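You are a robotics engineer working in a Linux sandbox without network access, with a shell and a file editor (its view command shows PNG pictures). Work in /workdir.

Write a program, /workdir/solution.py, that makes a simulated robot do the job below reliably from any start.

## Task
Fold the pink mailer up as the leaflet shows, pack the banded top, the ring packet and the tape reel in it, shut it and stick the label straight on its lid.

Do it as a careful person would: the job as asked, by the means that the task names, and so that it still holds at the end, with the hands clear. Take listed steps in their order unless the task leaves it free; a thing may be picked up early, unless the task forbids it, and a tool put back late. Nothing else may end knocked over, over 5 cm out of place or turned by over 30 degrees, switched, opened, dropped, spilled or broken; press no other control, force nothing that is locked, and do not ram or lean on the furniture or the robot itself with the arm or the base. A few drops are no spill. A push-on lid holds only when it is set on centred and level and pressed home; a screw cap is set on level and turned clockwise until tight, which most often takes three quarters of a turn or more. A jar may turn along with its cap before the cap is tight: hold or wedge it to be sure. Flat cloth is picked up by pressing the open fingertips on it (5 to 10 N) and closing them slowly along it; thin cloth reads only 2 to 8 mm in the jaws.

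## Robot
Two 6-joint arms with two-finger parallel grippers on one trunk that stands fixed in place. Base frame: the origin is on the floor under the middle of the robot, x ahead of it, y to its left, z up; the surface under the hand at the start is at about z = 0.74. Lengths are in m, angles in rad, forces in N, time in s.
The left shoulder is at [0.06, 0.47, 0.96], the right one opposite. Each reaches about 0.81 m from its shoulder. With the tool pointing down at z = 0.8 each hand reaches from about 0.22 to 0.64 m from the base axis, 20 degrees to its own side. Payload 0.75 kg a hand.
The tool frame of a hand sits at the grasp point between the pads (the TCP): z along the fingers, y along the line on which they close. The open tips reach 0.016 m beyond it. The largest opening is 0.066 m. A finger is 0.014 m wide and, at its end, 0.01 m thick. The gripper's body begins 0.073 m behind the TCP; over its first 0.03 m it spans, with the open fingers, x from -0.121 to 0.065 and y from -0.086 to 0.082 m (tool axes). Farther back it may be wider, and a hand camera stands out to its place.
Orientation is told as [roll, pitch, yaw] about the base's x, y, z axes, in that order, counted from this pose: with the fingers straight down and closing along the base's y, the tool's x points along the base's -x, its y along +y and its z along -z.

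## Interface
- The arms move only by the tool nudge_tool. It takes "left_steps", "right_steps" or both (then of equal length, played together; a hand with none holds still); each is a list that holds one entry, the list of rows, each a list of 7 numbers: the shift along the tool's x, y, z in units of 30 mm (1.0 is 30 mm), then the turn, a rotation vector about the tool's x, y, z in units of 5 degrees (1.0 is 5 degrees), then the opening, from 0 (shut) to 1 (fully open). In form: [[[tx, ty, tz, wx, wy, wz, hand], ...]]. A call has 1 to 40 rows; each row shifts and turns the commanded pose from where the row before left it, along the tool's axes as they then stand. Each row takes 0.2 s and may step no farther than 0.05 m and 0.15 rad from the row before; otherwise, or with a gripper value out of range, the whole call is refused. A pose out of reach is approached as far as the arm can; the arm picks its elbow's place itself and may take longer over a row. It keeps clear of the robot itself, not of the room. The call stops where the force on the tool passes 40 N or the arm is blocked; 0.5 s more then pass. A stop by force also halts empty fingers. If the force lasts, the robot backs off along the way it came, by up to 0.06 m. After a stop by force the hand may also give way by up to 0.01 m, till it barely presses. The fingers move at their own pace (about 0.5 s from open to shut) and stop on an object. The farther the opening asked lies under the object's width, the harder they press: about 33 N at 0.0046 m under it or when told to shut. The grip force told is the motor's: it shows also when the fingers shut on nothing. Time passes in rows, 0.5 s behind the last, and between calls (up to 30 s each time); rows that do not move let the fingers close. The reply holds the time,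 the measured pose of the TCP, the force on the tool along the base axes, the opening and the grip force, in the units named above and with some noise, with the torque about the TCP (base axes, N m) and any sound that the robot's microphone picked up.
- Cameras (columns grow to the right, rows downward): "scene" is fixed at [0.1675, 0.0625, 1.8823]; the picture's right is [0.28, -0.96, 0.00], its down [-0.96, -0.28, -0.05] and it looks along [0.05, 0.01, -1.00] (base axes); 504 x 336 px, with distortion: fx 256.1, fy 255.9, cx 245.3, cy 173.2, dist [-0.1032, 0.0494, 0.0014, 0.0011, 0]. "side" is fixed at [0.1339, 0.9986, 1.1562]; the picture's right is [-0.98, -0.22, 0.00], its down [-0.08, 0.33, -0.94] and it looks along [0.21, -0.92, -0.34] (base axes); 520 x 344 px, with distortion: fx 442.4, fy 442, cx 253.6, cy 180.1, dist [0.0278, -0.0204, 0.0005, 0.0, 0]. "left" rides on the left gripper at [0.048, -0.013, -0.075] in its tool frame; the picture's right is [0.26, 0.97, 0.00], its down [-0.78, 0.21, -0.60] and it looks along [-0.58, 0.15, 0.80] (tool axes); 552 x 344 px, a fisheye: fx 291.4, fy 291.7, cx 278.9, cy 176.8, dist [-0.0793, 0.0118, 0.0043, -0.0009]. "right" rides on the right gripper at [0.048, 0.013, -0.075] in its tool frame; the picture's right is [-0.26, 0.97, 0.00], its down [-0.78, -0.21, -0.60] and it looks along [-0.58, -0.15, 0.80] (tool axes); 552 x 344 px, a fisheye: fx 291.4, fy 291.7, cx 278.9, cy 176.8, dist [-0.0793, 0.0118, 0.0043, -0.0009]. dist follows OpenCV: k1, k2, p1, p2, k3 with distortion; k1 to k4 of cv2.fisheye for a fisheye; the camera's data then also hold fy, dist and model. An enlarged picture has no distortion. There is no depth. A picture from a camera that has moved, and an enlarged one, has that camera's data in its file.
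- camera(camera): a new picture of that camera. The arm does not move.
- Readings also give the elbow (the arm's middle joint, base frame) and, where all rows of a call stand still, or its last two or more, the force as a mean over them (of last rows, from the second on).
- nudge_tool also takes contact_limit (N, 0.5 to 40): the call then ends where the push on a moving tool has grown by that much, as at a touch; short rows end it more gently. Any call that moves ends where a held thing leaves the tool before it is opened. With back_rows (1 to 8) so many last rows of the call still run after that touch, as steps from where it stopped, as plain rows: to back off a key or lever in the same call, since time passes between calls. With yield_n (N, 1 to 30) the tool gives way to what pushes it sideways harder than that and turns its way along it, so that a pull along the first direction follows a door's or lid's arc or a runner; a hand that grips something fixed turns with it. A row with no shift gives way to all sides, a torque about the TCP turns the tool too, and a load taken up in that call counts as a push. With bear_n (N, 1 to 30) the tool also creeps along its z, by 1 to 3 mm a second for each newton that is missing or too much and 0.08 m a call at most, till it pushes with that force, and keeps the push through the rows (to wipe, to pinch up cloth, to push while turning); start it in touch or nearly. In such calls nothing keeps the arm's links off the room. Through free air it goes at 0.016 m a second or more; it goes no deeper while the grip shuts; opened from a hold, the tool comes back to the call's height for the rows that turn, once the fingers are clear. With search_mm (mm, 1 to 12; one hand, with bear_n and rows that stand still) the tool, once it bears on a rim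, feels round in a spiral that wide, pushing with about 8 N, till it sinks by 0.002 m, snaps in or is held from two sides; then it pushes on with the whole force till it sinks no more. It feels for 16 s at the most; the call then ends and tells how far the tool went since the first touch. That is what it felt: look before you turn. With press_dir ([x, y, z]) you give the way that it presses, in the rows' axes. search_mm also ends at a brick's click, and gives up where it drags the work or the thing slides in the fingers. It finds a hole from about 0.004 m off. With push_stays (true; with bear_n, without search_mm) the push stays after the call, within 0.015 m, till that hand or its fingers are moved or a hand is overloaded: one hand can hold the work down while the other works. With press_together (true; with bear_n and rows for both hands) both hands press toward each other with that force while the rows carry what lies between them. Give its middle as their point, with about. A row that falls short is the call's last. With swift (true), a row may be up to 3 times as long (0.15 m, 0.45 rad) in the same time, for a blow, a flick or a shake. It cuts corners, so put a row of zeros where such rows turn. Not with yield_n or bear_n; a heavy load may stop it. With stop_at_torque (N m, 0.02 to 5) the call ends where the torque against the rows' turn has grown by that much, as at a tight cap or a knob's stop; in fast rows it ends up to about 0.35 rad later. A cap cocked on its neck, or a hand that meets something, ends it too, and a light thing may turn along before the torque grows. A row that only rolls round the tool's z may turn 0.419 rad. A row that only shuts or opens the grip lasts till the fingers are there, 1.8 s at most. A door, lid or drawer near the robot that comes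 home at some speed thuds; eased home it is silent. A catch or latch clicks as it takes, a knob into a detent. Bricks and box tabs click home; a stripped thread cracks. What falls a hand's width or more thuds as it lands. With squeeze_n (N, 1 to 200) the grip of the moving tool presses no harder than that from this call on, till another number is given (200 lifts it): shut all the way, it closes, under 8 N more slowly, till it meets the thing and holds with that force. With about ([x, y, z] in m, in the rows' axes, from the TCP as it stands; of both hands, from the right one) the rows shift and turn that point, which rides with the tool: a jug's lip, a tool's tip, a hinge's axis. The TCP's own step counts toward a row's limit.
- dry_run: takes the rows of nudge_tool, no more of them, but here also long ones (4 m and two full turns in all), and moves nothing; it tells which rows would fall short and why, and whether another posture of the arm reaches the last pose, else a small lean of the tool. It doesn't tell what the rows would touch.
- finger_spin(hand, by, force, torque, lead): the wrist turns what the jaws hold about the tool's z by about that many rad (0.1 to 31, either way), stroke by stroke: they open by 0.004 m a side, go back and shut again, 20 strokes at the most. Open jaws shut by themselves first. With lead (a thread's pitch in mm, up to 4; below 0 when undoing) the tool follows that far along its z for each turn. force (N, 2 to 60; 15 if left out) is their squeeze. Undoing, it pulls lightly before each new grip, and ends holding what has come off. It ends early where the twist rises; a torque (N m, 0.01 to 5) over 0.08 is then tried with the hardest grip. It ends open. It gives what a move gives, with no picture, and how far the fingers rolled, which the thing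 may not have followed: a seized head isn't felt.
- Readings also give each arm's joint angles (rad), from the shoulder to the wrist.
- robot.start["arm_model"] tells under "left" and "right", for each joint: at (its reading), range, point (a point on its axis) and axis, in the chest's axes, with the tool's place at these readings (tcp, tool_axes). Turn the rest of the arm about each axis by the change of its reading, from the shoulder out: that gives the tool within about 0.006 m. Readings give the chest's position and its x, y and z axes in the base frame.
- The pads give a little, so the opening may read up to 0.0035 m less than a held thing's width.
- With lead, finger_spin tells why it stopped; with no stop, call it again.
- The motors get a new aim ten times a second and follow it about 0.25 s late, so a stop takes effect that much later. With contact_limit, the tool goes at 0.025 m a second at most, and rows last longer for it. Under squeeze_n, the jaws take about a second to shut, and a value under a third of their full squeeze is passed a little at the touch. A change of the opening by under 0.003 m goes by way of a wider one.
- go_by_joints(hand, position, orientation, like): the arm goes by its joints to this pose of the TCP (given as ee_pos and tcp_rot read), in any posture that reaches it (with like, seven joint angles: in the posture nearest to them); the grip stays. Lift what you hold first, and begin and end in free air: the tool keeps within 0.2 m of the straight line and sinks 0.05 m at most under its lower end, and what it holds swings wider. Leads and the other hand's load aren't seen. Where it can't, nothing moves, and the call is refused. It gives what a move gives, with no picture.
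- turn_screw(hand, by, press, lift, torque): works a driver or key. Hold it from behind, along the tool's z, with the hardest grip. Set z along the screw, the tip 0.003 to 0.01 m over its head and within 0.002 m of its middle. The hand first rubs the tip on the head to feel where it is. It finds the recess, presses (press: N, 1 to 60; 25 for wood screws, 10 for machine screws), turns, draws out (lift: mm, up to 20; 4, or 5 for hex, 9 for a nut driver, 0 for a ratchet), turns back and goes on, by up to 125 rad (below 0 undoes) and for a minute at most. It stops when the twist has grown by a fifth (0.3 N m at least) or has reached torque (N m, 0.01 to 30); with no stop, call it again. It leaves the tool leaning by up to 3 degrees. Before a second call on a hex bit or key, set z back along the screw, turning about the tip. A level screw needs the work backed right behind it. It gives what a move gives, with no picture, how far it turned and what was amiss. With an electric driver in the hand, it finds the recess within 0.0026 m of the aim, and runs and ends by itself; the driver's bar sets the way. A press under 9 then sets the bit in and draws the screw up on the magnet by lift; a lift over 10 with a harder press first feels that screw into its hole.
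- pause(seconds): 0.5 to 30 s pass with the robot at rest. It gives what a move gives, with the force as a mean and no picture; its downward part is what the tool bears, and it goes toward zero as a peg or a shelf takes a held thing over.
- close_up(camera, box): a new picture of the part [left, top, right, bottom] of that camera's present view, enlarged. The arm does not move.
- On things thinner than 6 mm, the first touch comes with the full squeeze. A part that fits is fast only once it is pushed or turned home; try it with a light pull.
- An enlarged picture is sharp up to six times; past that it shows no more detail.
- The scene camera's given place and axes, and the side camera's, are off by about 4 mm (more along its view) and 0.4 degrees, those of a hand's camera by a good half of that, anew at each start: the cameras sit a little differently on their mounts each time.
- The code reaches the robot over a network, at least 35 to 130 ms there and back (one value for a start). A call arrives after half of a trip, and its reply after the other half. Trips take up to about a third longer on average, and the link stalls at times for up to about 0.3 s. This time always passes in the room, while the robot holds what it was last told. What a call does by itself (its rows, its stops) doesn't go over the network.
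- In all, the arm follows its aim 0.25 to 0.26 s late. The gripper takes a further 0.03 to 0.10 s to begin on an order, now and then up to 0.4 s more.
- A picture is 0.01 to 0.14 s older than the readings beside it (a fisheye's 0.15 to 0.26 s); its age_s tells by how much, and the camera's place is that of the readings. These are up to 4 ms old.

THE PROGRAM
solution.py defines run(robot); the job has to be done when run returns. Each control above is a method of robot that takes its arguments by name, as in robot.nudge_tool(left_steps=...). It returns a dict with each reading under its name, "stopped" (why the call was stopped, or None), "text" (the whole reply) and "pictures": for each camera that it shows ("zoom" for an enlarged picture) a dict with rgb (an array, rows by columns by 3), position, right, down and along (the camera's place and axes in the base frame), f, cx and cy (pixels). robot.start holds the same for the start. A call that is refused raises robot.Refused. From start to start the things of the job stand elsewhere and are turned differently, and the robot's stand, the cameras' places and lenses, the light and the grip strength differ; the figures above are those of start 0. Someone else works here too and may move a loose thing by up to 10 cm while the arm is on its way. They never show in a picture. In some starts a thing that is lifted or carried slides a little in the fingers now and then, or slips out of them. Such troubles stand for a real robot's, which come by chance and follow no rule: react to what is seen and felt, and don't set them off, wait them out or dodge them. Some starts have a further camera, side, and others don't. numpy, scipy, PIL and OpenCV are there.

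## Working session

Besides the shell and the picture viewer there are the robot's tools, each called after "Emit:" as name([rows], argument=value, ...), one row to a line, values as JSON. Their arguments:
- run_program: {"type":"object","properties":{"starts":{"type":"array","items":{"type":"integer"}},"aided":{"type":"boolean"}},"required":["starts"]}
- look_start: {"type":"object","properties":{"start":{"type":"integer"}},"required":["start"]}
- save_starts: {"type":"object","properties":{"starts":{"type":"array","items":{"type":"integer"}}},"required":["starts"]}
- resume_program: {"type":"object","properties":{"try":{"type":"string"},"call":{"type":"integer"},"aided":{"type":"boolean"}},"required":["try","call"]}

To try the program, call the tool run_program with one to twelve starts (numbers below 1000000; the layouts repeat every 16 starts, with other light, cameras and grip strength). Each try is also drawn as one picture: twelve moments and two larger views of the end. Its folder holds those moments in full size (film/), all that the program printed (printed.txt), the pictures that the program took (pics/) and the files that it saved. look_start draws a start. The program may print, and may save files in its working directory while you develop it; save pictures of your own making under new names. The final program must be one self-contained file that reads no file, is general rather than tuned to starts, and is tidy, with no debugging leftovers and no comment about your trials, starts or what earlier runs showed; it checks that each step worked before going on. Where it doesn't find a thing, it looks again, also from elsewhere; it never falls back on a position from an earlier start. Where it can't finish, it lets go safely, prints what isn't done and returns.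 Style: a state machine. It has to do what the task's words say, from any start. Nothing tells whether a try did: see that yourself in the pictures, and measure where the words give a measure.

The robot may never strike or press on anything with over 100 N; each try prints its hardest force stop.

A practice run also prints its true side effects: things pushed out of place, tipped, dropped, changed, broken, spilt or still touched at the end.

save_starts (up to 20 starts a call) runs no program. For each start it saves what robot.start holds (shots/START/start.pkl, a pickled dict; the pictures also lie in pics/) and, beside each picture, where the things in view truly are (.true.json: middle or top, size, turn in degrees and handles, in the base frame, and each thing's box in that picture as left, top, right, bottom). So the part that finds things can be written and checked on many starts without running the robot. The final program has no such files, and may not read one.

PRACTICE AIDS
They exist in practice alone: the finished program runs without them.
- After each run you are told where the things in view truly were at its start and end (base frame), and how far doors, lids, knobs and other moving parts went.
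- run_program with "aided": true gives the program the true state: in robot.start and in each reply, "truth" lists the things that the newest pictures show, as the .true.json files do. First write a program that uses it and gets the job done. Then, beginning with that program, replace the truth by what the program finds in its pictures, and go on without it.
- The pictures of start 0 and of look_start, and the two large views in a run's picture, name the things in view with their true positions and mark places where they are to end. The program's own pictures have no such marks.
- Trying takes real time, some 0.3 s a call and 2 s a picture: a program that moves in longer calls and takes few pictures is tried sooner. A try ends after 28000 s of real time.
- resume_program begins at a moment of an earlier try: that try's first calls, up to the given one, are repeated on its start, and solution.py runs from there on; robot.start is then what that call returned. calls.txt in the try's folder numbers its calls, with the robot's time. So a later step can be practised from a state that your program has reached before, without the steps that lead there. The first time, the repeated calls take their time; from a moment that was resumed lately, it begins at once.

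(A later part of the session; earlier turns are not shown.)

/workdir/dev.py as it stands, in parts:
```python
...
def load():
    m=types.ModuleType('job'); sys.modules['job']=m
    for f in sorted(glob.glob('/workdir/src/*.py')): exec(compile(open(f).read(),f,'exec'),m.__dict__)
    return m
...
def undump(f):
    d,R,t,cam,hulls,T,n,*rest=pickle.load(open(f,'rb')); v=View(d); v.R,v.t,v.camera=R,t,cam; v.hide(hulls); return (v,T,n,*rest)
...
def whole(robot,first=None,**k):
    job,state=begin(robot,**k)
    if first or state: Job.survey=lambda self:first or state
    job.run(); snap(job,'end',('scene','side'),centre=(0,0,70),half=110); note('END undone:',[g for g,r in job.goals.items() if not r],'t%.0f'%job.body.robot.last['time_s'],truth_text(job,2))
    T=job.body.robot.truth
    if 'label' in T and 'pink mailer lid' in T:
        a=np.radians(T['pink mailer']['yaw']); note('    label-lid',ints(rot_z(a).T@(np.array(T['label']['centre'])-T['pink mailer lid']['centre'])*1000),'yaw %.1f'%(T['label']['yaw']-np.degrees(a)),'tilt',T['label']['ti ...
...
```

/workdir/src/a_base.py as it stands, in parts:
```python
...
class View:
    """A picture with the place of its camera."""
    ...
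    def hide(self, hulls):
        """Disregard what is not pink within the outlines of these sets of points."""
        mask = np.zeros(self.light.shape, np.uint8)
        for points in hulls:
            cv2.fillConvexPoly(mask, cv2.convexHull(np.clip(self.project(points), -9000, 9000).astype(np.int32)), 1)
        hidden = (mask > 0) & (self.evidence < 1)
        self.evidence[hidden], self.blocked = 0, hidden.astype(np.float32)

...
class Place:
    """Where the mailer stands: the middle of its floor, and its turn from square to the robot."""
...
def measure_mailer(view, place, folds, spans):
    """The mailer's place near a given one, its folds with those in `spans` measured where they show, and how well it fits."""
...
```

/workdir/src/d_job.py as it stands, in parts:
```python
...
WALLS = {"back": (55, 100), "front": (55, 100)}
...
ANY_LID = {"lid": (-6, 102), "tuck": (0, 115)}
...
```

View /workdir/v/a.png

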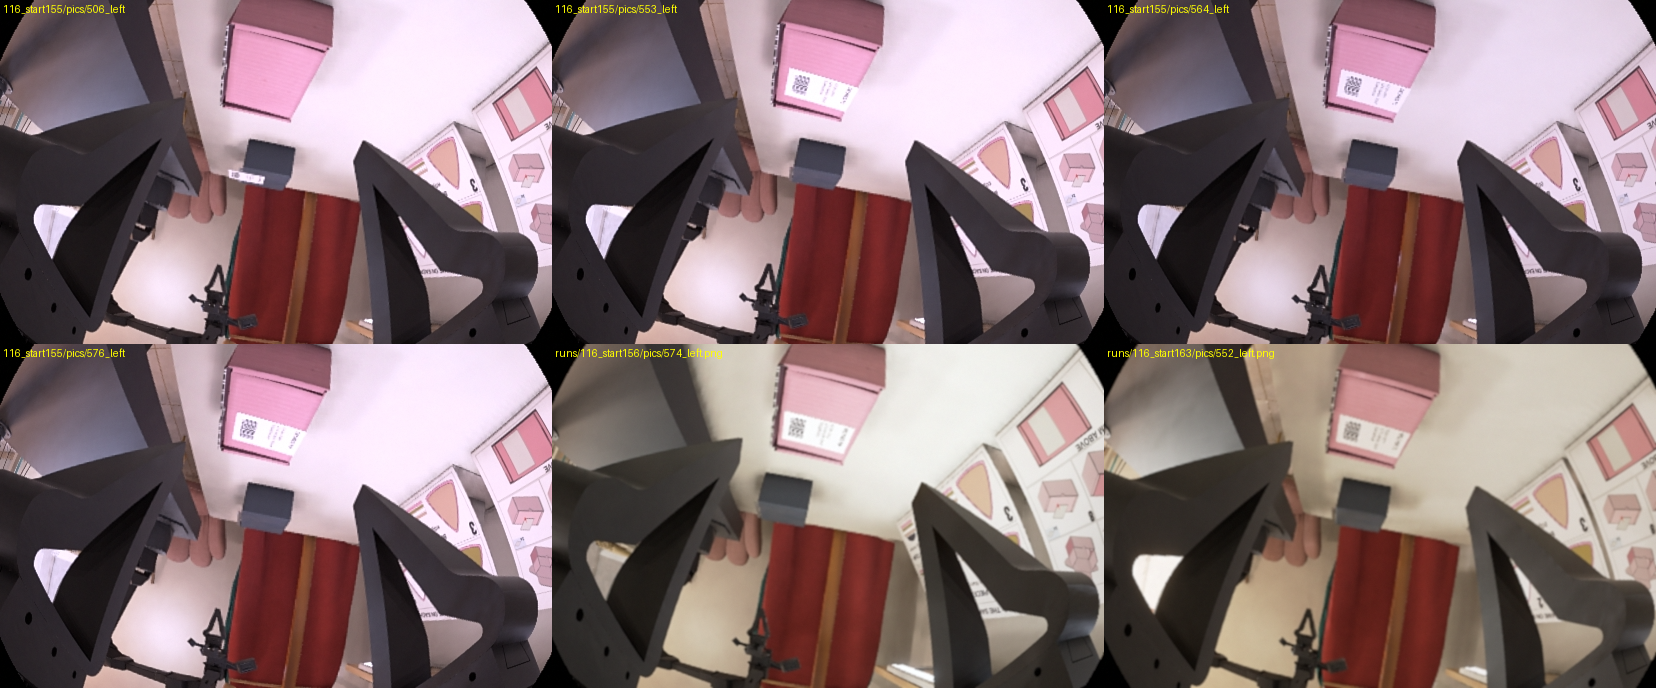

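```bash
cd /workdir; cat lk.py; cat dev.py | head -120; cat tr.sh; grep -n "^def likeness" -B2 -A32 src/a_base.py;  grep -n "^def fit_mailer" -A60 src/a_base.py; grep -n "^def agreement" -A20 src/a_base.py
```

```text
# re-run looks from dumps:  lk.py run:n ...
from dev import *
ims=[]
for a in sys.argv[1:]:
    r,n=a.split(':'); f=glob.glob(f'runs/{r}*/v{int(n):03d}_*.pkl')[0]
    v,T,n,px,folds,spans=undump(f); p,fo,fit=measure_mailer(v,Place(*px),folds,spans)
    print(a,ints((p.x-px)*[1000,1000,57.3]),round(fit,2),{k:round(fo.get(k,-99)) for k in spans},'true box',ints(p.local(T['pink mailer']['centre'])))
    im=overlay(v,p,fo); ev=np.dstack([(v.evidence*100+128).astype(np.uint8)]*3); ev[v.blocked>0]=(255,128,0)
    h=420; ims.append(np.vstack([cv2.resize(x,(int(x.shape[1]*h/x.shape[0]),h),interpolation=cv2.INTER_AREA) for x in (im,ev)]))
cv2.imwrite('v/a.png',np.hstack(ims))
# development harness: loads src/*.py into one module and hooks notes, traces, checkpoints and snapshots in from outside
import sys,types,glob,pickle,os,json,traceback,time
def load():
    m=types.ModuleType('job'); sys.modules['job']=m
    for f in sorted(glob.glob('/workdir/src/*.py')): exec(compile(open(f).read(),f,'exec'),m.__dict__)
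    return m
J=load(); globals().update({k:v for k,v in J.__dict__.items() if not k.startswith('__') and k!='run'})
np.set_printoptions(precision=3,suppress=True,linewidth=200)
G=types.SimpleNamespace(job=None,sn=0,snaps=(),stop=None,has_side=True,notes=None,side=None)
def note(*a): print(*a,file=G.notes or sys.stdout)
def short(n): return n.replace('pink mailer ','').replace(' wall top',' top').replace(' wall','').replace('tuck flap','tuck').replace('lid wing','wing')
def abbr(n): return {'lid':'Lid','tuck':'Tk'}.get(n) or ''.join(w[0] for w in n.split()).upper()
def true_folds(T): return {short(n):t['now'] for n,t in T.items() if 'now' in t}
def ints(x): return '('+','.join(str(int(round(v))) for v in x)+')'
def truth_text(job,since=1):
    r=job.body.robot; T=r.truth
    s=' '.join('%s%d'%(abbr(short(n)),round(t['now'])) for n,t in sorted(T.items()) if t['n']>r.n-since and 'now' in t and abs(t['now'])>2.5)
    m=T.get('pink mailer')
    if m and m['n']>r.n-since and job.place is not None: s+=' | box%s y%.1f t%s'%(ints(job.place.local(m['centre'])),m['yaw']+90-np.degrees(job.place.x[2]),m['tilt'])
    return s
def hands_text(job):
    if job.place is None: return ''
    return ' '.join('%s%s e%s F%s w%.0f'%(h[0].upper(),ints(job.place.local(a.pose()[0])),ints(job.body.error(h)@job.place.R/MM),ints(a.load@job.place.R),a.width/MM) for h,a in job.arms.items() if a.pose()[0][2]<1.0)
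def caller():
    return '<'.join([f.name for f in traceback.extract_stack() if f.filename.endswith(('c_work.py','d_job.py')) and f.name not in('go','go2','fly','run','enter','<genexpr>','<listcomp>')][::-1][:2])
class Counted:
    def __init__(s,robot,n=0): s._r=robot; s.n=n; s.start=robot.start; s.Refused=robot.Refused; s.truth={}; s.last=robot.start
    def __getattr__(s,k):
        f=getattr(s._r,k)
        def g(**a):
            s.n+=1
            try: r=f(**a)
            except s.Refused as e: note('  [%d] REFUSED'%s.n,k,str(e)[:150]); raise
            for t in r.get('truth',[]):
                o=s.truth.get(t['name']); s.truth[t['name']]=dict(t,n=s.n)
                if o and 'mailer' not in t['name'] and np.linalg.norm(np.subtract(o['centre'],t['centre']))>0.012 and not G.job.carried and not any(w in caller() for w in('pick','peel','lay_')): note('  [%d] MOVED'%s.n,t['name'],o['centre'],o['n'],t['centre'],t['yaw'],t['tilt'])
            for l in r['text'].split('\n'):
                if 'heard' in l or 'fall short' in l or 'out of reach' in l: note('  [%d] %s %s'%(s.n,caller(),l[:200]))
            rows=max([len(a[k][0]) for k in('left_steps','right_steps') if k in a] or [0])
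            if k=='nudge_tool' and not r['stopped'] and r['time_s']-s.last['time_s']<0.2*rows+0.3: note('  [%d] SHORT'%s.n,rows)
            if r['stopped']: note('  [%d] STOP'%s.n,caller(),r['stopped'][:160])
            if 'left_joint angles' in r: s.last=r
            return r
        return g
def after(cls,name,fn):
    old=getattr(cls,name)
    def new(*a,**k):
        r=old(*a,**k); fn(r,*a,**k); return r
    setattr(cls,name,new)
def trace(r,body,name,**a):
    job=G.job; n=body.robot.n
    if name in('nudge_tool','go_by_joints','pause'):
        other_things=' '.join('%s%s y%d t%d'%(k.split()[-1],ints(job.place.local(t['centre'])),round(t['yaw']),round(t['tilt'])) for k,t in body.robot.truth.items() if t['n']==n and k in(*GOODS,'label') and job.place is not None and any(w in caller() for w in('pick','lay_','peel','dab','aside')))
        with open('trace.txt','a') as o: o.write('%d t%.0f %s%s: %s | %s %s\n'%(n,r['time_s'],'>'*(name=='go_by_joints'),caller(),hands_text(job),truth_text(job),other_things))
        if name=='nudge_tool' and any(w==caller().split('<')[0] for w in G.snaps): snap(job,caller().split('<')[0])
def snap(job,tag,cams=('side',),centre=(0,20,70),half=150):
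    b=job.body; G.sn+=1
    if job.place is None: return
    for c in [c for c in cams if c!='side' or G.has_side] or ['scene']:
        if c=='side':
            if G.side is None: G.side=b.picture('side')
            v=G.side; P=job.place.at(centre); q=v.project(P); h=half*MM*v.data['f']/np.linalg.norm(P-v.t)
            v=b.picture('side',[max(0,q[0]-1.5*h),max(0,q[1]-h),min(519,q[0]+1.5*h),min(343,q[1]+h)])
        elif c=='scene': v=b.from_above(job.place.at(np.array(centre)+np.array([[1,1,0],[-1,1,0],[1,-1,0],[-1,-1,0]])*half*0.8))
        else: v=b.picture(c)
        cv2.imwrite(f's{b.robot.n:03d}_{tag}_{c}.png',v.rgb[:,:,::-1])
def dump(tag,view,*rest):
    job=G.job; r=job.body.robot
    pickle.dump((dict(view.data,rgb=view.rgb),view.R,view.t,view.camera,[h for hand,a in job.arms.items() if hand!=view.camera for h in a.hulls()],{k:t for k,t in r.truth.items()},r.n,*rest),open(f'v{r.n:03d}_{tag}.pkl','wb'))
def undump(f):
    d,R,t,cam,hulls,T,n,*rest=pickle.load(open(f,'rb')); v=View(d); v.R,v.t,v.camera=R,t,cam; v.hide(hulls); return (v,T,n,*rest)
def measured(r,view,place,folds,spans):
    job=G.job; tf=true_folds(job.body.robot.truth); dump('look' if view.camera=='scene' else 'aside',view,place.x,folds,spans)
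    note('  [%d] %s'%(job.body.robot.n,'look' if view.camera=='scene' else 'ASIDE'),ints((r[0].x-place.x)*[1000,1000,57.3]),'%.2f'%r[2],' '.join('%s%d'%(abbr(k),round(r[1].get(k,-99))) for k in spans),'||',truth_text(types.SimpleNamespace(body=job.body,place=r[0])))
def hook():
    after(Body,'call',trace); after(J,'measure_mailer',measured)
    after(J,'fit_label',lambda r,view,place,centre,slope:(dump('label',view,place.x,centre,slope),note('  label fit',None if r is None else r*[1,1,57.3])))
    after(J,'find_good',lambda r,view,name,*a,**k:note('  find',name,view.camera,r,G.job.body.robot.truth.get(name,{}).get('centre')) if r is None or view.camera!='scene' else None)
    after(J,'calibrate_arms',lambda r,body,place,views:note('  calibrated',len(views),r.x))
    after(Work,'lift_edge',lambda r,s,hand,low:note('  edge',hand,low,r) if not r else None)
    after(Job,'make_room',lambda r,s:note('  least_x %.3f feeder %.3f line %.3f'%(s.least_x,s.feeder,s.line)))
    after(Body,'picture',lambda r,b,cam,box=None:dump('in',r,G.job.place.x,G.job.folds) if caller().startswith('lay_in') else dump('pick',r,G.job.place.x,G.job.folds) if caller().startswith('pick') else None)
    enter=Job.enter
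    def entered(job,*state):
        r=job.body.robot; job.body.robot=None
        pickle.dump((r.n,r.last['time_s'],r.last['left_joint angles']+r.last['right_joint angles'],state,job),open('ck%03d_%s.pkl'%(r.n,state[0]),'wb')); job.body.robot=r
        note('== [%d] t%.0f'%(r.n,r.last['time_s']),*[s for s in state if not isinstance(s,tuple)])
        if G.stop and G.stop(state): return None
        try: return enter(job,*state)
        except Exception as e:
            note('  [%d] TROUBLE'%r.n,repr(e)[:200],caller_of(e)); note('     ',hands_text(job),'|',truth_text(job,3)); snap(job,'trouble',('scene','side'),half=230)
            if not isinstance(e,Trouble): note(traceback.format_exc()[-600:])
            raise
    Job.enter=entered
def caller_of(e): return '<'.join(['%s:%d'%(f.name,f.lineno) for f in traceback.extract_tb(e.__traceback__) if f.filename.endswith(('c_work.py','d_job.py')) and f.name not in('go','fly','enter')][::-1][:3])
def restore(robot):
    best=[]
    for f in sorted(glob.glob('/workdir/runs/*/ck[0-9]*.pkl'),key=os.path.getmtime,reverse=True)[:3000]:
        if os.path.dirname(f)==os.getcwd() or os.path.basename(os.path.dirname(f)).split('_')[1]!=os.getcwd().split('_')[-1] and 'start' in os.getcwd(): continue
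        try: n,t,q,state,job=pickle.load(open(f,'rb'))
        except Exception: continue
        d=np.abs(np.array(q)-(robot.start['left_joint angles']+robot.start['right_joint angles'])).max()
        if abs(t-robot.start["time_s"])<(60 if G.match else 5) and d<(0.3 if G.match else 0.03) and (G.match is None or G.match in f): best.append((round(abs(t-robot.start['time_s'])+100*d,2),f,n,state,job))
    if not best: raise Exception('no checkpoint at %s'%robot.start['time_s'])
    _,f,n,state,job=min(best,key=lambda b:b[:2]); job.body.robot=Counted(robot,n); note('restored',f,os.getcwd()); return job,state
def begin(robot,snaps=(),stop=None,match=None):
    G.notes=open('notes.txt','w',buffering=1); G.snaps,G.stop,G.match=snaps,stop,match; hook()
    if robot.start['time_s']>1:
        job,state=restore(robot); G.has_side=getattr(job,'has_side',True)
    else:
        job,state=Job(Counted(robot)),None; job.has_side=G.has_side='side' in robot.start['pictures']
    G.job=job; return job,state
def whole(robot,first=None,**k):
    job,state=begin(robot,**k)
    if first or state: Job.survey=lambda self:first or state
    job.run(); snap(job,'end',('scene','side'),centre=(0,0,70),half=110); note('END undone:',[g for g,r in job.goals.items() if not r],'t%.0f'%job.body.robot.last['time_s'],truth_text(job,2))
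    T=job.body.robot.truth
    if 'label' in T and 'pink mailer lid' in T:
        a=np.radians(T['pink mailer']['yaw']); note('    label-lid',ints(rot_z(a).T@(np.array(T['label']['centre'])-T['pink mailer lid']['centre'])*1000),'yaw %.1f'%(T['label']['yaw']-np.degrees(a)),'tilt',T['label']['tilt'],T['label'].get('foot_top_z'))
def overlay(v,place,folds,scale=1):
#!/bin/bash
# troubles of a batch
for d in runs/$1*; do echo "#### $d"; grep -A1 "TROUBLE" $d/notes.txt | grep -v "^--" | cut -c1-${2:-200} | sed "s/Trouble(//; s/the readings are from after the stop.*measured one//" | awk -v full=${3:-1} '/TROUBLE/{k=$0; sub(/\[[0-9]+\]/,"",k); show=(c[k]++<full); if(show) print; else printf "%s again; ",$1; next} show{print}'; grep -h "MOVED\|REFUSED\|thud\|crack\|label-lid\|END" $d/notes.txt | cut -c1-170 | awk '/REFUSED/{r++; if(r>2) next} {print}'; done
409-
410-
411:def likeness(view, place, folds):
412-    """How much pink the mailer's silhouette covers, less the bright background that it covers."""
413-    return float(view.evidence[silhouette(view, place, folds) > 0].sum())
414-
415-
416-def boundary(view, place, folds):
417-    """The pixels of the rim points, their outward normals, and which of them lie on the silhouette's edge."""
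418-    mask, P = silhouette(view, place, folds).astype(np.float32), rim_points(place, folds, view.t, 0.5)
419-    q = view.project(P)
420-    along = view.project(rim_points(place, folds, view.t, 0.7)) - q
421-    normal = unit(np.c_[along[:, 1], -along[:, 0]])
422-    ahead, behind = (view.sample(mask, q + s * 3 * normal) for s in (1, -1))
423-    return q, normal * np.sign(behind - ahead)[:, None], (np.abs(behind - ahead) > 0.9) & view.inside(q)
424-
425-
426-def agreement(view, place, folds):
427-    """The share of the silhouette's edge, of what is not hidden, that has pink inside it and none outside."""
428-    q, normal, edge = boundary(view, place, folds)
429-    step = 5 * MM * view.data["f"] / np.linalg.norm(view.t - place.origin)
430-    inner, outer = (np.round(view.sample(view.evidence, q[edge] + s * step * normal[edge])) for s in (-1, 1))
431-    good, bad = (inner > 0) & (outer < 0), (inner < 0) | (outer > 0)
432-    return good.sum() / (good.sum() + bad.sum() + 5)
433-
434-
435-def find_mailer(view, place, folds):
436-    """The place, within 0.15 m and 45 degrees of a given one, where the mailer's silhouette covers the pink best."""
437-    evidence = cv2.resize(view.evidence, None, fx=0.5, fy=0.5, interpolation=cv2.INTER_AREA)
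438-    middle = place.at((0, 0, 40))
439-    pixels = (view.project(middle + 0.01 * np.array([EX, EY])) - view.project(middle)) / 0.01 / 2
440-    reach = int(0.15 * np.linalg.norm(pixels[0]))
441-    evidence = cv2.copyMakeBorder(evidence, *[reach] * 4, cv2.BORDER_CONSTANT, value=0)
442-    best = (-np.inf,)
443-    for yaw in place.x[2] + np.radians(np.arange(-45, 46, 3)):
451:def fit_mailer(view, place, folds, loose, reaches):
452-    """Fit the place and the folds named in `loose`, each within its span, to the pink edges in a view.
453-    Gives both, and how uncertain each loose fold is."""
454-    def model(x):
455-        return Place(*x[:3]), {**folds, **dict(zip(loose, x[3:]))}
456-
457-    x = guess = np.r_[place.x, [folds[name] for name in loose]]
458-    prior = np.r_[0.01, 0.01, 0.08, [20] * len(loose)]
459-    bounds = np.array([(-np.inf, np.inf)] * 3 + [(low - 1, high + 1) for low, high in loose.values()]).T
460-    for reach in reaches:
461-        q, normal, edge = boundary(view, *model(x))
462-        shift, seen = view.pink_edges(q, normal, reach)
463-        seen &= edge
464-        found, normal = (q + normal * shift[:, None])[seen], normal[seen]
465-
466-        def misfit(y):
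467-            return np.r_[((view.project(rim_points(*model(y), view.t, 0.5)[seen]) - found) * normal).sum(1),
468-                         (y - guess) / prior * 0.5]
469-
470-        fit = least_squares(misfit, x, bounds=bounds, loss="cauchy", f_scale=max(reach / 5, 0.7), x_scale=prior, max_nfev=12)
471-        x = fit.x
472-    doubt = np.linalg.norm(np.linalg.pinv(np.r_[fit.jac, np.diag(0.1 / prior)]), axis=1)
473-    return *model(x), dict(zip(loose, doubt[3:]))
474-
475-
476-def measure_mailer(view, place, folds, spans):
477-    """The mailer's place near a given one, its folds with those in `spans` measured where they show, and how well it fits."""
478-    fitted = dict(folds)
479-    trust = 350 * (view.data["f"] * MM / np.linalg.norm(view.t - place.origin)) ** 2
480-    for reaches in ((20, 10, 5), (6, 4, 3)):
481-        for name, (low, high) in spans.items():
482-            believed = np.clip(fitted.get(name, 0), low, high)
483-            fitted[name] = max([believed, *np.arange(low, high + 1, 3)],
484-                               key=lambda a: likeness(view, place, {**fitted, name: a}) + trust * (a == believed))
485-        place, fitted, doubt = fit_mailer(view, place, fitted, spans, reaches)
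486-    return place, {**folds, **{name: fitted[name] for name in spans if doubt[name] < 5}}, agreement(view, place, fitted)
426:def agreement(view, place, folds):
427-    """The share of the silhouette's edge, of what is not hidden, that has pink inside it and none outside."""
428-    q, normal, edge = boundary(view, place, folds)
429-    step = 5 * MM * view.data["f"] / np.linalg.norm(view.t - place.origin)
430-    inner, outer = (np.round(view.sample(view.evidence, q[edge] + s * step * normal[edge])) for s in (-1, 1))
431-    good, bad = (inner > 0) & (outer < 0), (inner < 0) | (outer > 0)
432-    return good.sum() / (good.sum() + bad.sum() + 5)
433-
434-
435-def find_mailer(view, place, folds):
436-    """The place, within 0.15 m and 45 degrees of a given one, where the mailer's silhouette covers the pink best."""
437-    evidence = cv2.resize(view.evidence, None, fx=0.5, fy=0.5, interpolation=cv2.INTER_AREA)
438-    middle = place.at((0, 0, 40))
439-    pixels = (view.project(middle + 0.01 * np.array([EX, EY])) - view.project(middle)) / 0.01 / 2
440-    reach = int(0.15 * np.linalg.norm(pixels[0]))
441-    evidence = cv2.copyMakeBorder(evidence, *[reach] * 4, cv2.BORDER_CONSTANT, value=0)
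442-    best = (-np.inf,)
443-    for yaw in place.x[2] + np.radians(np.arange(-45, 46, 3)):
444-        mask = silhouette(view, Place(*place.x[:2], yaw), folds).astype(np.float32)
445-        score = cv2.matchTemplate(evidence, cv2.resize(mask, None, fx=0.5, fy=0.5, interpolation=cv2.INTER_AREA), cv2.TM_CCORR)
446-        _, top, _, at = cv2.minMaxLoc(score)
```

```bash
cd /workdir; ls runs/115_start153; grep -n "label\|press_home" runs/115_start153/printed.txt | cut -c1-400 | tail -20; tail -12 runs/115_start153/printed.txt | cut -c1-400
```

```text
calls.txt
ck000_survey.pkl
ck044_make_room.pkl
ck049_square_up.pkl
ck061_lift_walls.pkl
ck105_fold_back.pkl
ck115_fold_front.pkl
ck127_fold_ears.pkl
ck140_fold_ears.pkl
ck161_erect_walls.pkl
ck180_erect_walls.pkl
ck199_erect_walls.pkl
ck218_raise_side.pkl
ck229_erect_walls.pkl
ck240_roll_side.pkl
ck247_shift.pkl
ck258_raise_side.pkl
ck275_erect_walls.pkl
ck286_roll_side.pkl
ck293_shift.pkl
ck304_erect_walls.pkl
ck312_shift.pkl
ck317_pack.pkl
ck334_pack.pkl
ck352_pack.pkl
ck370_fold_tuck.pkl
ck387_fold_wing.pkl
ck404_fold_wing.pkl
ck425_crease_lid.pkl
ck448_shut.pkl
ck475_press_home.pkl
ck481_stick_label.pkl
ck507_smooth_label.pkl
ck520_press_home.pkl
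film
film.png
notes.txt
pics
printed.txt
s170_trouble_scene.png
s172_trouble_side.png
s190_trouble_scene.png
s191_trouble_side.png
s525_end_scene.png
s526_end_side.png
solution.py
trace.txt
v051_look.pkl
v056_look.pkl
v061_look.pkl
v064_look.pkl
v069_look.pkl
v105_look.pkl
v106_look.pkl
v115_look.pkl
v116_look.pkl
v119_look.pkl
v127_look.pkl
v128_look.pkl
v145_look.pkl
v149_look.pkl
v163_look.pkl
v166_look.pkl
v169_aside.pkl
v181_look.pkl
v186_look.pkl
v189_aside.pkl
v200_look.pkl
v204_look.pkl
v207_aside.pkl
v218_aside.pkl
v220_look.pkl
v229_look.pkl
v230_look.pkl
v233_aside.pkl
v240_aside.pkl
v252_look.pkl
v258_look.pkl
v259_look.pkl
v263_look.pkl
v275_look.pkl
v276_look.pkl
v279_aside.pkl
v286_aside.pkl
v298_look.pkl
v304_look.pkl
v305_look.pkl
v309_look.pkl
v312_aside.pkl
v317_look.pkl
v318_look.pkl
v323_pick.pkl
v326_pick.pkl
v333_in.pkl
v336_look.pkl
v341_pick.pkl
v344_pick.pkl
v351_in.pkl
v354_look.pkl
v359_pick.pkl
v362_pick.pkl
v369_in.pkl
v372_look.pkl
v376_look.pkl
v379_aside.pkl
v387_aside.pkl
v389_look.pkl
v392_aside.pkl
v401_look.pkl
v404_aside.pkl
v406_look.pkl
v410_look.pkl
v413_aside.pkl
v422_look.pkl
v425_aside.pkl
v427_look.pkl
v430_aside.pkl
v451_look.pkl
v454_aside.pkl
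v478_look.pkl
v481_aside.pkl
v483_look.pkl
v497_label.pkl
v500_label.pkl
v510_look.pkl
v511_label.pkl
v519_look.pkl
v520_label.pkl
v521_look.pkl
v524_aside.pkl
1:The mailer is packed, shut and labelled.
The mailer is packed, shut and labelled.
```

```bash
cd /workdir; for d in runs/11[1235]_*; do [ -f $d/notes.txt ] || continue; echo "## $(basename $d) $(grep label-lid $d/notes.txt | cut -c1-40)"; awk '/== .*press_home/{p=1} p&&/look|ASIDE/{gsub(/ (LB|RB|LF|RF|LI|RI|LO|RO|LT|RT|LW|RW)[A-Z]*-?[0-9]+/,""); print}' $d/notes.txt | cut -c1-110; done | head -150
```

```text
## 111_start100     label-lid (21,2,2) yaw 1.0 tilt 3 [0
  [447] look (0,0,0) 0.93 B89 Lid49 Tk105 || Tk66 | box(-1,0,1) y-0.0 t0
  [450] ASIDE (-1,15,0) 0.77 B87 F54 Lid35 Tk65 || Lid33 Tk66 | box(14,2,1) y-0.0 t0
  [457] look (4,-1,0) 0.80 B92 || Tk66 | box(-2,-3,1) y-0.1 t0
  [460] ASIDE (1,0,0) 0.77 B92 F54 Lid33 Tk67 || Lid33 Tk66 | box(-2,-4,1) y0.1 t0
  [462] look (0,0,0) 0.82 B92 || Tk66 | box(-2,-4,1) y0.1 t0
  [467] look (0,5,0) 0.69 B92 || B91 F87 Lid33 Tk66 | box(-2,-3,2) y0.7 t0
  [469] look (-1,2,0) 0.63 B92 || B91 F87 Lid33 Tk66 | box(-2,-3,2) y0.6 t0
  [472] ASIDE (1,-2,0) 0.69 B92 F54 || B91 F87 Lid33 Tk66 | box(-4,-4,2) y0.6 t0
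  [479] ASIDE (-2,6,0) 0.66 B84 F86 || B85 F91 Lid31 Tk65 | box(4,-2,1) y0.5 t0
  [484] look (1,0,0) 0.96 B86 || Tk65 | box(-3,-3,1) y0.4 t0
  [487] ASIDE (-2,7,0) 0.74 B84 F86 Lid31 Tk66 || Lid31 Tk65 | box(5,-1,1) y0.5 t0
  [515] look (1,6,-9) 0.76 B84 Lid70 Tk100 || Tk69 | box(-1,-14,1) y0.2 t0
  [518] ASIDE (-10,2,0) 0.92 B91 F91 Lid38 Tk71 || Lid37 Tk69 | box(-1,-3,1) y0.6 t0
  [525] look (-1,4,-1) 0.87 B91 || Tk69 | box(1,-1,1) y0.8 t0
  [528] ASIDE (1,-1,0) 0.92 B91 F91 Lid38 Tk71 || Lid37 Tk69 | box(0,-3,1) y0.9 t0
  [555] look (1,0,-1) 0.90 B86 Lid21 Tk105 || Tk108 | box(1,0,1) y-1.2 t0
  [558] ASIDE (2,4,-1) 0.86 B87 F91 Lid53 Tk108 || Lid52 Tk108 | box(5,-1,1) y-0.4 t0
  [574] ASIDE (-2,1,-2) 0.94 B88 F91 Lid88 Tk86 || B90 Lid92 | box(1,-2,1) y0.9 t0
  [576] look (-1,0,-1) 0.87 B89 || | box(0,-1,1) y-0.6 t0
  [605] look (0,0,0) 0.81 B89 || | box(0,-2,1) y-0.7 t0
  [614] look (0,0,0) 0.85 B89 || | box(0,-2,1) y-0.7 t0
## 111_start101     label-lid (22,-1,2) yaw 0.0 tilt 3 [
  [474] look (6,-2,0) 0.98 B92 Lid47 Tk105 || Tk111 | box(-6,-7,1) y0.5 t0
  [477] ASIDE (0,-1,0) 0.96 B91 F90 Lid52 Tk110 || Lid51 Tk111 | box(-7,-7,1) y0.5 t0
  [491] ASIDE (0,-3,0) 0.94 B91 F83 Lid92 Tk86 || B91 Lid92 Tk88 | box(-11,-8,1) y0.5 t0
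  [493] look (-1,2,0) 0.95 B92 || Lid92 | box(-6,-7,1) y0.8 t0
  [523] look (0,0,0) 0.93 B92 || Lid92 | box(-7,-7,1) y0.8 t0
  [532] look (3,-5,0) 0.92 B88 || Lid96 | box(-6,-8,1) y0.7 t0
## 111_start102     label-lid (381,135,-36) yaw 26.0 til
  [455] look (7,1,-1) 0.96 B91 Lid41 Tk105 || Tk65 | box(5,-1,1) y-0.9 t0
  [458] ASIDE (0,1,0) 0.96 B91 F88 Lid32 Tk64 || Lid31 Tk65 | box(6,-1,1) y-0.9 t0
  [465] look (-1,0,0) 0.96 B91 || Tk65 | box(4,-1,1) y-0.7 t0
  [468] ASIDE (1,1,0) 0.96 B91 F88 Lid32 Tk64 || Lid31 Tk65 | box(6,-1,1) y-0.9 t0
  [493] look (-11,8,-11) 0.91 B89 Lid70 Tk100 || Tk69 | box(4,2,1) y-1.1 t0
  [496] ASIDE (2,2,0) 0.93 B91 F85 Lid36 Tk69 || Lid36 Tk69 | box(7,0,1) y-0.8 t0
  [503] look (-1,0,0) 0.90 B91 || Tk69 | box(4,1,1) y-0.7 t0
  [506] ASIDE (1,0,0) 0.96 B91 F84 Lid36 Tk69 || Lid36 Tk69 | box(4,-1,1) y-0.9 t0
  [532] look (5,-1,1) 0.93 B89 Lid60 Tk105 || Tk69 | box(4,1,1) y-1.3 t0
  [535] ASIDE (2,-2,0) 0.96 B92 F84 Lid36 Tk70 || Lid36 Tk69 | box(3,-1,1) y-1.2 t0
  [542] look (-1,0,0) 0.92 B92 || Tk69 | box(4,0,1) y-1.1 t0
  [545] ASIDE (1,0,0) 0.93 B91 F84 Lid36 Tk69 || Lid36 Tk69 | box(4,-1,1) y-1.3 t0
  [570] look (-10,6,-12) 0.94 B90 Lid70 Tk100 || Tk69 | box(3,1,1) y-1.0 t0
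  [573] ASIDE (1,0,0) 0.95 B92 F84 Lid39 Tk69 || Lid38 Tk69 | box(4,-1,1) y-1.4 t0
## 111_start103     label-lid (23,1,2) yaw 0.0 tilt 3 [0
  [489] look (8,-2,-1) 0.96 B90 Lid54 Tk85 || | box(-5,-1,1) y0.4 t0
  [492] ASIDE (0,0,0) 0.79 B90 F91 Lid54 Tk85 || Lid54 Tk111 | box(-5,-1,1) y0.6 t0
  [504] ASIDE (-1,-1,0) 0.97 B91 F84 Lid92 Tk86 || B91 Lid92 | box(-7,-2,1) y0.4 t0
  [506] look (0,1,0) 0.93 B91 || | box(-5,-2,1) y0.8 t0
  [534] look (0,0,0) 0.87 B91 || | box(-6,-1,1) y0.5 t0
  [543] look (2,-3,0) 0.90 B84 || | box(-5,-1,1) y0.6 t0
## 111_start104     label-lid (361,131,-35) yaw 27.0 til
  [450] look (6,1,0) 0.96 B91 Lid42 Tk105 || Tk65 | box(-4,-3,1) y-0.5 t0
  [453] ASIDE (-3,9,-1) 0.93 B88 F92 Lid32 Tk62 || Lid30 Tk65 | box(5,0,1) y0.3 t0
  [460] look (3,0,0) 0.96 B91 || Tk65 | box(-4,-3,1) y-0.5 t0
  [463] ASIDE (-3,9,-1) 0.93 B88 F92 Lid32 Tk62 || Lid30 Tk65 | box(5,0,1) y0.4 t0
  [487] look (-13,7,-9) 0.90 B90 Lid47 Tk100 || Tk70 | box(-1,-3,1) y-0.9 t0
  [490] ASIDE (1,1,-1) 0.90 B90 F86 Lid36 Tk68 || Lid35 Tk70 | box(1,-3,1) y-0.3 t0
  [497] look (-2,0,0) 0.91 B90 || Tk70 | box(-1,-2,1) y-1.1 t0
  [500] ASIDE (1,1,-1) 0.90 B90 F86 Lid36 Tk68 || Lid35 Tk70 | box(0,-3,1) y-0.2 t0
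  [531] look (7,-4,-3) 0.95 B89 Lid60 Tk105 || Tk70 | box(-2,-3,1) y-0.3 t0
  [534] ASIDE (1,0,0) 0.90 B90 F85 Lid36 Tk68 || Lid36 Tk70 | box(-1,-3,1) y-0.2 t0
  [541] look (-1,0,0) 0.93 B91 || Tk70 | box(-2,-2,1) y-0.2 t0
  [544] ASIDE (1,1,0) 0.91 B90 F85 Lid36 Tk69 || Lid36 Tk70 | box(-1,-3,1) y-0.1 t0
  [570] look (-5,7,-12) 0.95 B89 Lid70 Tk100 || Tk70 | box(-3,-3,1) y0.2 t0
  [573] ASIDE (1,-1,0) 0.86 B91 F84 Lid41 Tk70 || Lid41 Tk70 | box(-3,-4,1) y-0.0 t0
## 111_start105     label-lid (357,100,-36) yaw 11.0 til
  [469] look (-4,2,-2) 0.83 B81 Lid44 Tk62 || Lid32 Tk63 | box(1,6,1) y0.2 t0
  [472] ASIDE (7,14,0) 0.94 B87 F95 Lid35 Tk60 || B91 F91 Lid32 Tk63 | box(14,-2,1) y0.1 t0
  [479] look (5,2,0) 0.95 B90 || Lid32 Tk63 | box(1,-5,1) y-0.1 t0
  [482] ASIDE (-2,9,0) 0.94 B89 F94 Lid33 Tk62 || B91 F91 Lid32 Tk63 | box(10,-4,1) y0.2 t0
  [507] look (4,4,-11) 0.66 B101 Lid37 Tk9 || Lid36 Tk68 | box(2,-20,1) y-0.2 t0
  [509] look (-4,3,3) 0.79 B82 Lid46 Tk62 || Lid36 Tk68 | box(2,5,1) y0.7 t0
  [512] ASIDE (8,11,1) 0.90 B88 F87 Lid36 Tk67 || B91 F84 Lid36 Tk68 | box(14,-3,1) y-0.3 t0
  [519] look (3,-1,1) 0.97 B92 || Lid36 Tk68 | box(2,-6,1) y-0.3 t0
  [522] ASIDE (1,-2,0) 0.77 B92 F81 Lid36 Tk74 || B91 F84 Lid36 Tk68 | box(0,-8,1) y-0.4 t0
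  [548] look (5,-1,0) 0.96 B91 Lid37 Tk69 || Lid36 Tk68 | box(1,-7,1) y-0.7 t0
  [551] ASIDE (1,-2,0) 0.79 B92 F81 Lid36 Tk73 || B91 F84 Lid36 Tk68 | box(-1,-8,1) y-0.4 t0
  [558] look (1,-1,0) 0.96 B93 || Lid36 Tk68 | box(1,-9,1) y-0.6 t0
  [561] ASIDE (0,-1,0) 0.78 B92 F81 Lid36 Tk74 || B91 F84 Lid36 Tk68 | box(-1,-8,1) y-0.6 t0
  [587] look (-12,8,-9) 0.88 B90 Lid57 Tk80 || Lid38 Tk68 | box(2,-6,1) y0.2 t0
  [590] ASIDE (1,-2,0) 0.87 B92 F83 Lid37 Tk71 || B91 F83 Lid38 Tk68 | box(1,-7,1) y0.3 t0
## 111_start106     label-lid (23,1,2) yaw 1.0 tilt 3 [0
  [436] look (8,2,-2) 0.94 B90 Lid60 Tk105 || Tk65 | box(-1,4,1) y0.2 t0
  [439] ASIDE (0,3,0) 0.95 B90 F87 Lid34 Tk64 || B91 Lid33 Tk65 | box(2,4,1) y-0.1 t0
  [446] look (0,0,0) 0.91 B92 || Tk65 | box(-1,4,1) y0.1 t0
  [449] ASIDE (0,3,0) 0.95 B90 F87 Lid33 Tk65 || B91 Lid33 Tk65 | box(2,4,1) y-0.0 t0
  [475] look (-8,7,-11) 0.93 B89 Lid70 Tk100 || Tk68 | box(-2,4,1) y0.4 t0
  [478] ASIDE (2,4,0) 0.94 B90 F86 Lid38 Tk67 || B91 Lid37 Tk68 | box(2,3,1) y0.2 t0
  [485] look (-2,0,0) 0.84 B91 || Tk68 | box(-2,4,1) y0.5 t0
  [488] ASIDE (2,-2,0) 0.96 B92 F84 Lid38 Tk68 || B91 Lid37 Tk68 | box(-3,2,1) y0.5 t0
  [516] look (5,-3,-4) 0.88 B88 Lid60 Tk105 || Tk68 | box(-3,4,1) y0.2 t0
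  [519] ASIDE (3,7,0) 0.96 B89 F86 Lid37 Tk67 || B90 Lid36 Tk68 | box(4,4,1) y-0.2 t0
  [526] look (-2,0,0) 0.88 B90 || Tk68 | box(-3,4,1) y-0.2 t0
  [529] ASIDE (2,7,0) 0.95 B89 F87 Lid37 Tk66 || F84 Lid36 Tk68 | box(5,4,1) y-0.2 t0
  [553] look (-1,1,-2) 0.87 B89 Lid70 Tk100 || Tk105 | box(-4,4,1) y0.9 t0
  [556] ASIDE (2,-1,0) 0.97 B91 F84 Lid60 Tk101 || B91 Lid60 Tk105 | box(-4,1,1) y0.5 t0
  [572] ASIDE (-1,-1,1) 0.96 B91 F84 Lid92 Tk86 || B91 Lid92 Tk88 | box(-5,1,1) y0.3 t0
  [574] look (-2,2,0) 0.79 B90 || | box(-3,4,1) y0.9 t0
  [602] look (0,0,0) 0.72 B90 || | box(-3,4,1) y0.9 t0
  [604] look (0,0,0) 0.71 B90 || | box(-3,4,1) y0.9 t0
  [613] look (-2,1,-1) 0.63 B84 || | box(-4,2,1) y-0.1 t0
  [615] look (-8,3,-1) 0.63 B84 || | box(-4,2,1) y-0.2 t0
## 111_start107     label-lid (21,3,2) yaw 1.0 tilt 3 [0
  [523] look (4,0,-2) 0.95 B90 Lid35 Tk105 || Tk65 | box(0,0,1) y0.7 t0
  [526] ASIDE (3,-5,1) 0.96 B92 F83 Lid34 Tk64 || Lid34 Tk65 | box(-5,-4,1) y0.2 t0
  [533] look (-1,0,0) 0.96 B92 || Tk65 | box(0,-3,1) y0.5 t0
  [536] ASIDE (1,-5,0) 0.95 B92 F84 Lid34 Tk65 || Lid34 Tk65 | box(-5,-3,1) y0.3 t0
  [563] look (2,5,-6) 0.89 B92 Lid70 Tk100 || Tk105 | box(2,-5,1) y-0.0 t0
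  [566] ASIDE (-1,-7,1) 0.98 B92 F83 Lid57 Tk101 || Lid56 Tk105 | box(-5,-5,1) y-0.7 t0
  [582] ASIDE (-3,-5,0) 0.97 B90 F84 Lid92 Tk86 || B91 Lid92 | box(-5,-4,1) y-0.1 t0
  [584] look (-1,2,0) 0.92 B90 || | box(1,-3,1) y-0.5 t0
  [610] look (0,0,0) 0.78 B90 || | box(2,-3,1) y-0.7 t0
  [619] look (4,-7,-1) 0.86 B88 || | box(0,-2,1) y-0.2 t0
## 111_start96     label-lid (22,1,1) yaw 1.0 tilt 0 [0
  [441] look (7,2,-2) 0.93 B90 Lid60 Tk105 || Tk65 | box(-3,6,1) y0.8 t0
  [444] ASIDE (-3,12,0) 0.94 B87 F91 Lid32 Tk60 || B91 Lid30 Tk65 | box(9,11,1) y0.9 t0
  [451] look (3,0,0) 0.91 B92 || Tk65 | box(-3,6,1) y0.8 t0
  [454] ASIDE (0,0,0) 0.96 B91 F88 Lid31 Tk64 || F88 Lid30 Tk65 | box(-3,6,1) y0.6 t0
  [480] look (-17,9,-3) 0.91 B91 Lid70 Tk100 || Tk75 | box(-3,7,1) y0.7 t0
  [483] ASIDE (1,0,0) 0.96 B91 F88 Lid39 Tk74 || F87 Lid39 Tk75 | box(-3,6,1) y0.6 t0
  [490] look (-1,-1,0) 0.87 B91 || Tk75 | box(-4,7,1) y0.6 t0
  [493] ASIDE (1,0,0) 0.96 B91 F88 Lid39 Tk74 || B91 Lid39 Tk75 | box(-3,6,1) y0.5 t0
  [521] look (3,-2,0) 0.90 B89 Lid60 Tk105 || Tk107 | box(-5,6,1) y0.5 t0
  [524] ASIDE (0,1,0) 0.96 B90 F87 Lid51 Tk107 || B91 Lid51 Tk107 | box(-4,6,1) y0.4 t0
  [536] ASIDE (-1,-2,0) 0.97 B90 F85 Lid92 Tk86 || B91 Lid82 Tk96 | box(-9,4,1) y0.3 t0
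  [538] look (-1,2,0) 0.87 B90 || | box(-4,6,1) y0.4 t0
  [565] look (0,1,0) 0.76 B90 || | box(-4,6,1) y0.3 t0
  [574] look (3,-6,0) 0.80 B89 || | box(-3,6,1) y0.3 t0
## 111_start97     label-lid (335,77,-35) yaw 16.0 tilt
  [478] look (6,-1,0) 0.97 B91 Lid32 Tk61 || Tk63 | box(5,-1,1) y-0.8 t0
  [481] ASIDE (1,-1,0) 0.96 B91 F90 Lid32 Tk63 || B91 F90 Lid32 Tk63 | box(4,-1,1) y-0.4 t0
  [488] look (0,0,0) 0.96 B91 || Tk63 | box(4,-1,1) y-0.8 t0
  [491] ASIDE (0,0,0) 0.95 B91 F91 Lid32 Tk63 || B91 F90 Lid32 Tk63 | box(4,-1,1) y-0.3 t0
  [517] look (-15,7,-8) 0.95 B90 Lid37 Tk67 || Tk69 | box(5,0,1) y-0.9 t0
  [520] ASIDE (1,0,0) 0.86 B91 F82 Lid35 Tk71 || B91 F82 Lid36 Tk69 | box(5,-1,1) y-0.9 t0
  [527] look (0,-1,0) 0.95 B92 || Tk69 | box(4,-1,1) y-0.6 t0
  [530] ASIDE (0,0,0) 0.86 B91 F81 Lid35 Tk71 || B91 F82 Lid36 Tk69 | box(4,-1,1) y-0.8 t0
  [557] look (4,-1,1) 0.96 B89 Lid40 Tk66 || Tk69 | box(5,1,1) y-1.8 t0
  [560] ASIDE (2,1,-1) 0.87 B91 F82 Lid35 Tk70 || B91 F82 Lid35 Tk69 | box(6,-1,1) y-1.0 t0
  [567] look (0,0,-1) 0.94 B91 || Tk69 | box(5,0,1) y-1.0 t0
  [570] ASIDE (1,1,0) 0.85 B91 F82 Lid35 Tk71 || B91 F82 Lid35 Tk69 | box(5,-1,1) y-1.1 t0
  [594] look (-10,7,-7) 0.97 B89 Lid43 Tk66 || Tk69 | box(5,2,1) y-1.2 t0
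  [597] ASIDE (3,1,0) 0.90 B91 F82 Lid41 Tk68 || B91 F82 Lid41 Tk69 | box(7,0,1) y-1.4 t0
## 111_start98     label-lid (21,4,2) yaw 1.0 tilt 3 [0
  [458] look (4,0,0) 0.96 B89 Lid60 Tk105 || Tk64 | box(4,-1,1) y0.3 t0
  [461] ASIDE (-3,12,0) 0.96 B89 F94 Lid30 Tk66 || Lid29 Tk64 | box(16,2,1) y0.7 t0
  [468] look (3,0,0) 0.90 B91 || Tk64 | box(4,-1,1) y0.3 t0
  [471] ASIDE (-5,19,0) 0.92 B87 F96 Lid30 Tk63 || Lid29 Tk64 | box(22,4,1) y0.7 t0
  [497] look (-8,2,-8) 0.95 B89 Lid70 Tk100 || Tk68 | box(3,0,1) y0.3 t0
```

```bash
cd /workdir; for d in runs/115_*; do echo "## $(basename $d) $(grep label-lid $d/notes.txt | cut -c1-40) $(awk '/== .*press_home/{p=1} p&&/look|ASIDE/{split($0,a,"\\|\\|"); n=split(a[1],w," "); s=(w[2]=="look"?"L":"A"); for(i=5;i<=n;i++) if(w[i]~/^(B|Lid)[0-9]/) s=s w[i]; printf "%s ", s}' $d/notes.txt)"; done
cat > rp155.py <<'E'
from dev import *
import json
from PIL import Image
def view(f,cam):
    d=json.load(open(f+'.json')); d['rgb']=np.array(Image.open(f+'.png').convert('RGB')); v=View(d); v.camera=cam; v.hide([]); return v
r='runs/116_start155/pics/'
place=Place(0.339,0.020,np.radians(-5))
folds={'back':91,'front':86,'lid':91,'tuck':88,'left outer':90,'right outer':90,'left top':82,'right top':82,'left inner':98,'right inner':98,'left wing':88,'right wing':88}
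v,T,n,px,f0,sp=undump(glob.glob('runs/115_start153/v483_look.pkl')[0]); folds={**f0,**folds}; print(sp)
for name,cam,spans in [('503_zoom','scene',{**sp,**ANY_LID}),('506_left','left',{**WALLS,**ANY_LID}),('508_zoom','scene',sp),('538_zoom','scene',sp),('548_zoom','scene',sp),('550_zoom','scene',{**sp,**ANY_LID}),('553_left','left',{**WALLS,**ANY_LID}),('561_zoom','scene',{**sp,**ANY_LID}),('564_left','left',{**WALLS,**ANY_LID}),('572_zoom','scene',{**sp,**ANY_LID}),('576_left','left',{**WALLS,**ANY_LID})]:
    p,folds,fit=measure_mailer(view(r+name,cam),place,folds,spans)
    if cam=='scene': place=p
    print(name,p.x*[1000,1000,57.3],round(fit,2),{k:round(folds[k]) for k in spans})
E
python rp155.py
```

```text
## 115_start139     label-lid (23,0,2) yaw 0.0 tilt 3 [0 LB87Lid60 AB89Lid60 LB89Lid91 AB91Lid84 LB91 LB91 LB90 LB91Lid84 AB90Lid85 
## 115_start144     label-lid (24,2,2) yaw 1.0 tilt 3 [0 LB91Lid56 AB91Lid84 LB91 LB91 LB91 LB89Lid84 AB91Lid84 
## 115_start145     label-lid (23,2,2) yaw 0.0 tilt 3 [0 LB91Lid88 AB91Lid88 LB91 LB90 LB90 LB90Lid88 AB90Lid85 
## 115_start146     label-lid (23,1,2) yaw 1.0 tilt 3 [0 LB90Lid35 AB91Lid85 LB90 LB90 LB90 LB89 LB88Lid85 AB90Lid87 
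## 115_start147     label-lid (22,-1,2) yaw 0.0 tilt 3 [ LB90Lid55 AB91Lid84 LB91 LB91 LB91 LB90Lid84 AB91Lid85 
## 115_start148     label-lid (24,1,2) yaw 1.0 tilt 3 [0 LB89Lid88 AB90Lid86 LB92 LB89 LB89 LB89Lid86 AB90Lid85 
## 115_start149     label-lid (24,2,2) yaw -1.0 tilt 3 [ LB90Lid88 AB90Lid86 LB91 LB90 LB91 LB89Lid86 AB90Lid86 
## 115_start150     label-lid (22,1,2) yaw 0.0 tilt 3 [0 LB92Lid30 AB90Lid87 LB91 LB91 LB91 LB90Lid87 AB90Lid87 
## 115_start151     label-lid (22,2,2) yaw 0.0 tilt 3 [0 LB91Lid31 AB90Lid84 LB90 LB90 LB90 LB89Lid84 AB90Lid85 
## 115_start152     label-lid (21,2,2) yaw 1.0 tilt 3 [0 LB96Lid21 LB95Lid88 AB90Lid88 LB89 LB89 LB89 LB89 LB90 LB89 LB94Lid88 AB90Lid87 
## 115_start153     label-lid (25,3,2) yaw 1.0 tilt 3 [0 LB92Lid88 AB90Lid88 LB90 LB89 LB89 LB92Lid88 AB90Lid87 
## 115_start154     label-lid (23,1,2) yaw 0.0 tilt 3 [0 LB97Lid88 AB91Lid88 LB90 LB90 LB90 LB90 LB90 LB90 LB97Lid88 AB91Lid88 
{'back': (55, 100)}
503_zoom [342.116  27.043  -4.857] 0.97 {'back': 88, 'lid': 14, 'tuck': 88}
506_left [329.584  37.272  -6.943] 0.93 {'back': 88, 'front': 92, 'lid': 14, 'tuck': 88}
508_zoom [341.918  26.809  -4.88 ] 0.94 {'back': 88}
538_zoom [341.88   26.749  -4.757] 0.82 {'back': 88}
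548_zoom [342.057  26.822  -4.873] 0.8 {'back': 88}
550_zoom [341.7    27.331  -4.49 ] 0.86 {'back': 88, 'lid': 16, 'tuck': 88}
553_left [330.078  37.135  -6.672] 0.84 {'back': 88, 'front': 92, 'lid': 16, 'tuck': 88}
561_zoom [341.68   27.396  -4.51 ] 0.85 {'back': 88, 'lid': 16, 'tuck': 88}
564_left [329.921  37.296  -6.512] 0.83 {'back': 88, 'front': 91, 'lid': 16, 'tuck': 88}
572_zoom [341.772  27.459  -4.556] 0.85 {'back': 88, 'lid': 16, 'tuck': 88}
576_left [330.191  37.117  -6.436] 0.82 {'back': 89, 'front': 91, 'lid': 16, 'tuck': 88}
```

```bash
cd /workdir; cat > solution.py <<'E'
import sys; sys.path.insert(0,'/workdir')
from dev import whole
def run(robot): whole(robot)
E
```

```text
(no output)
```

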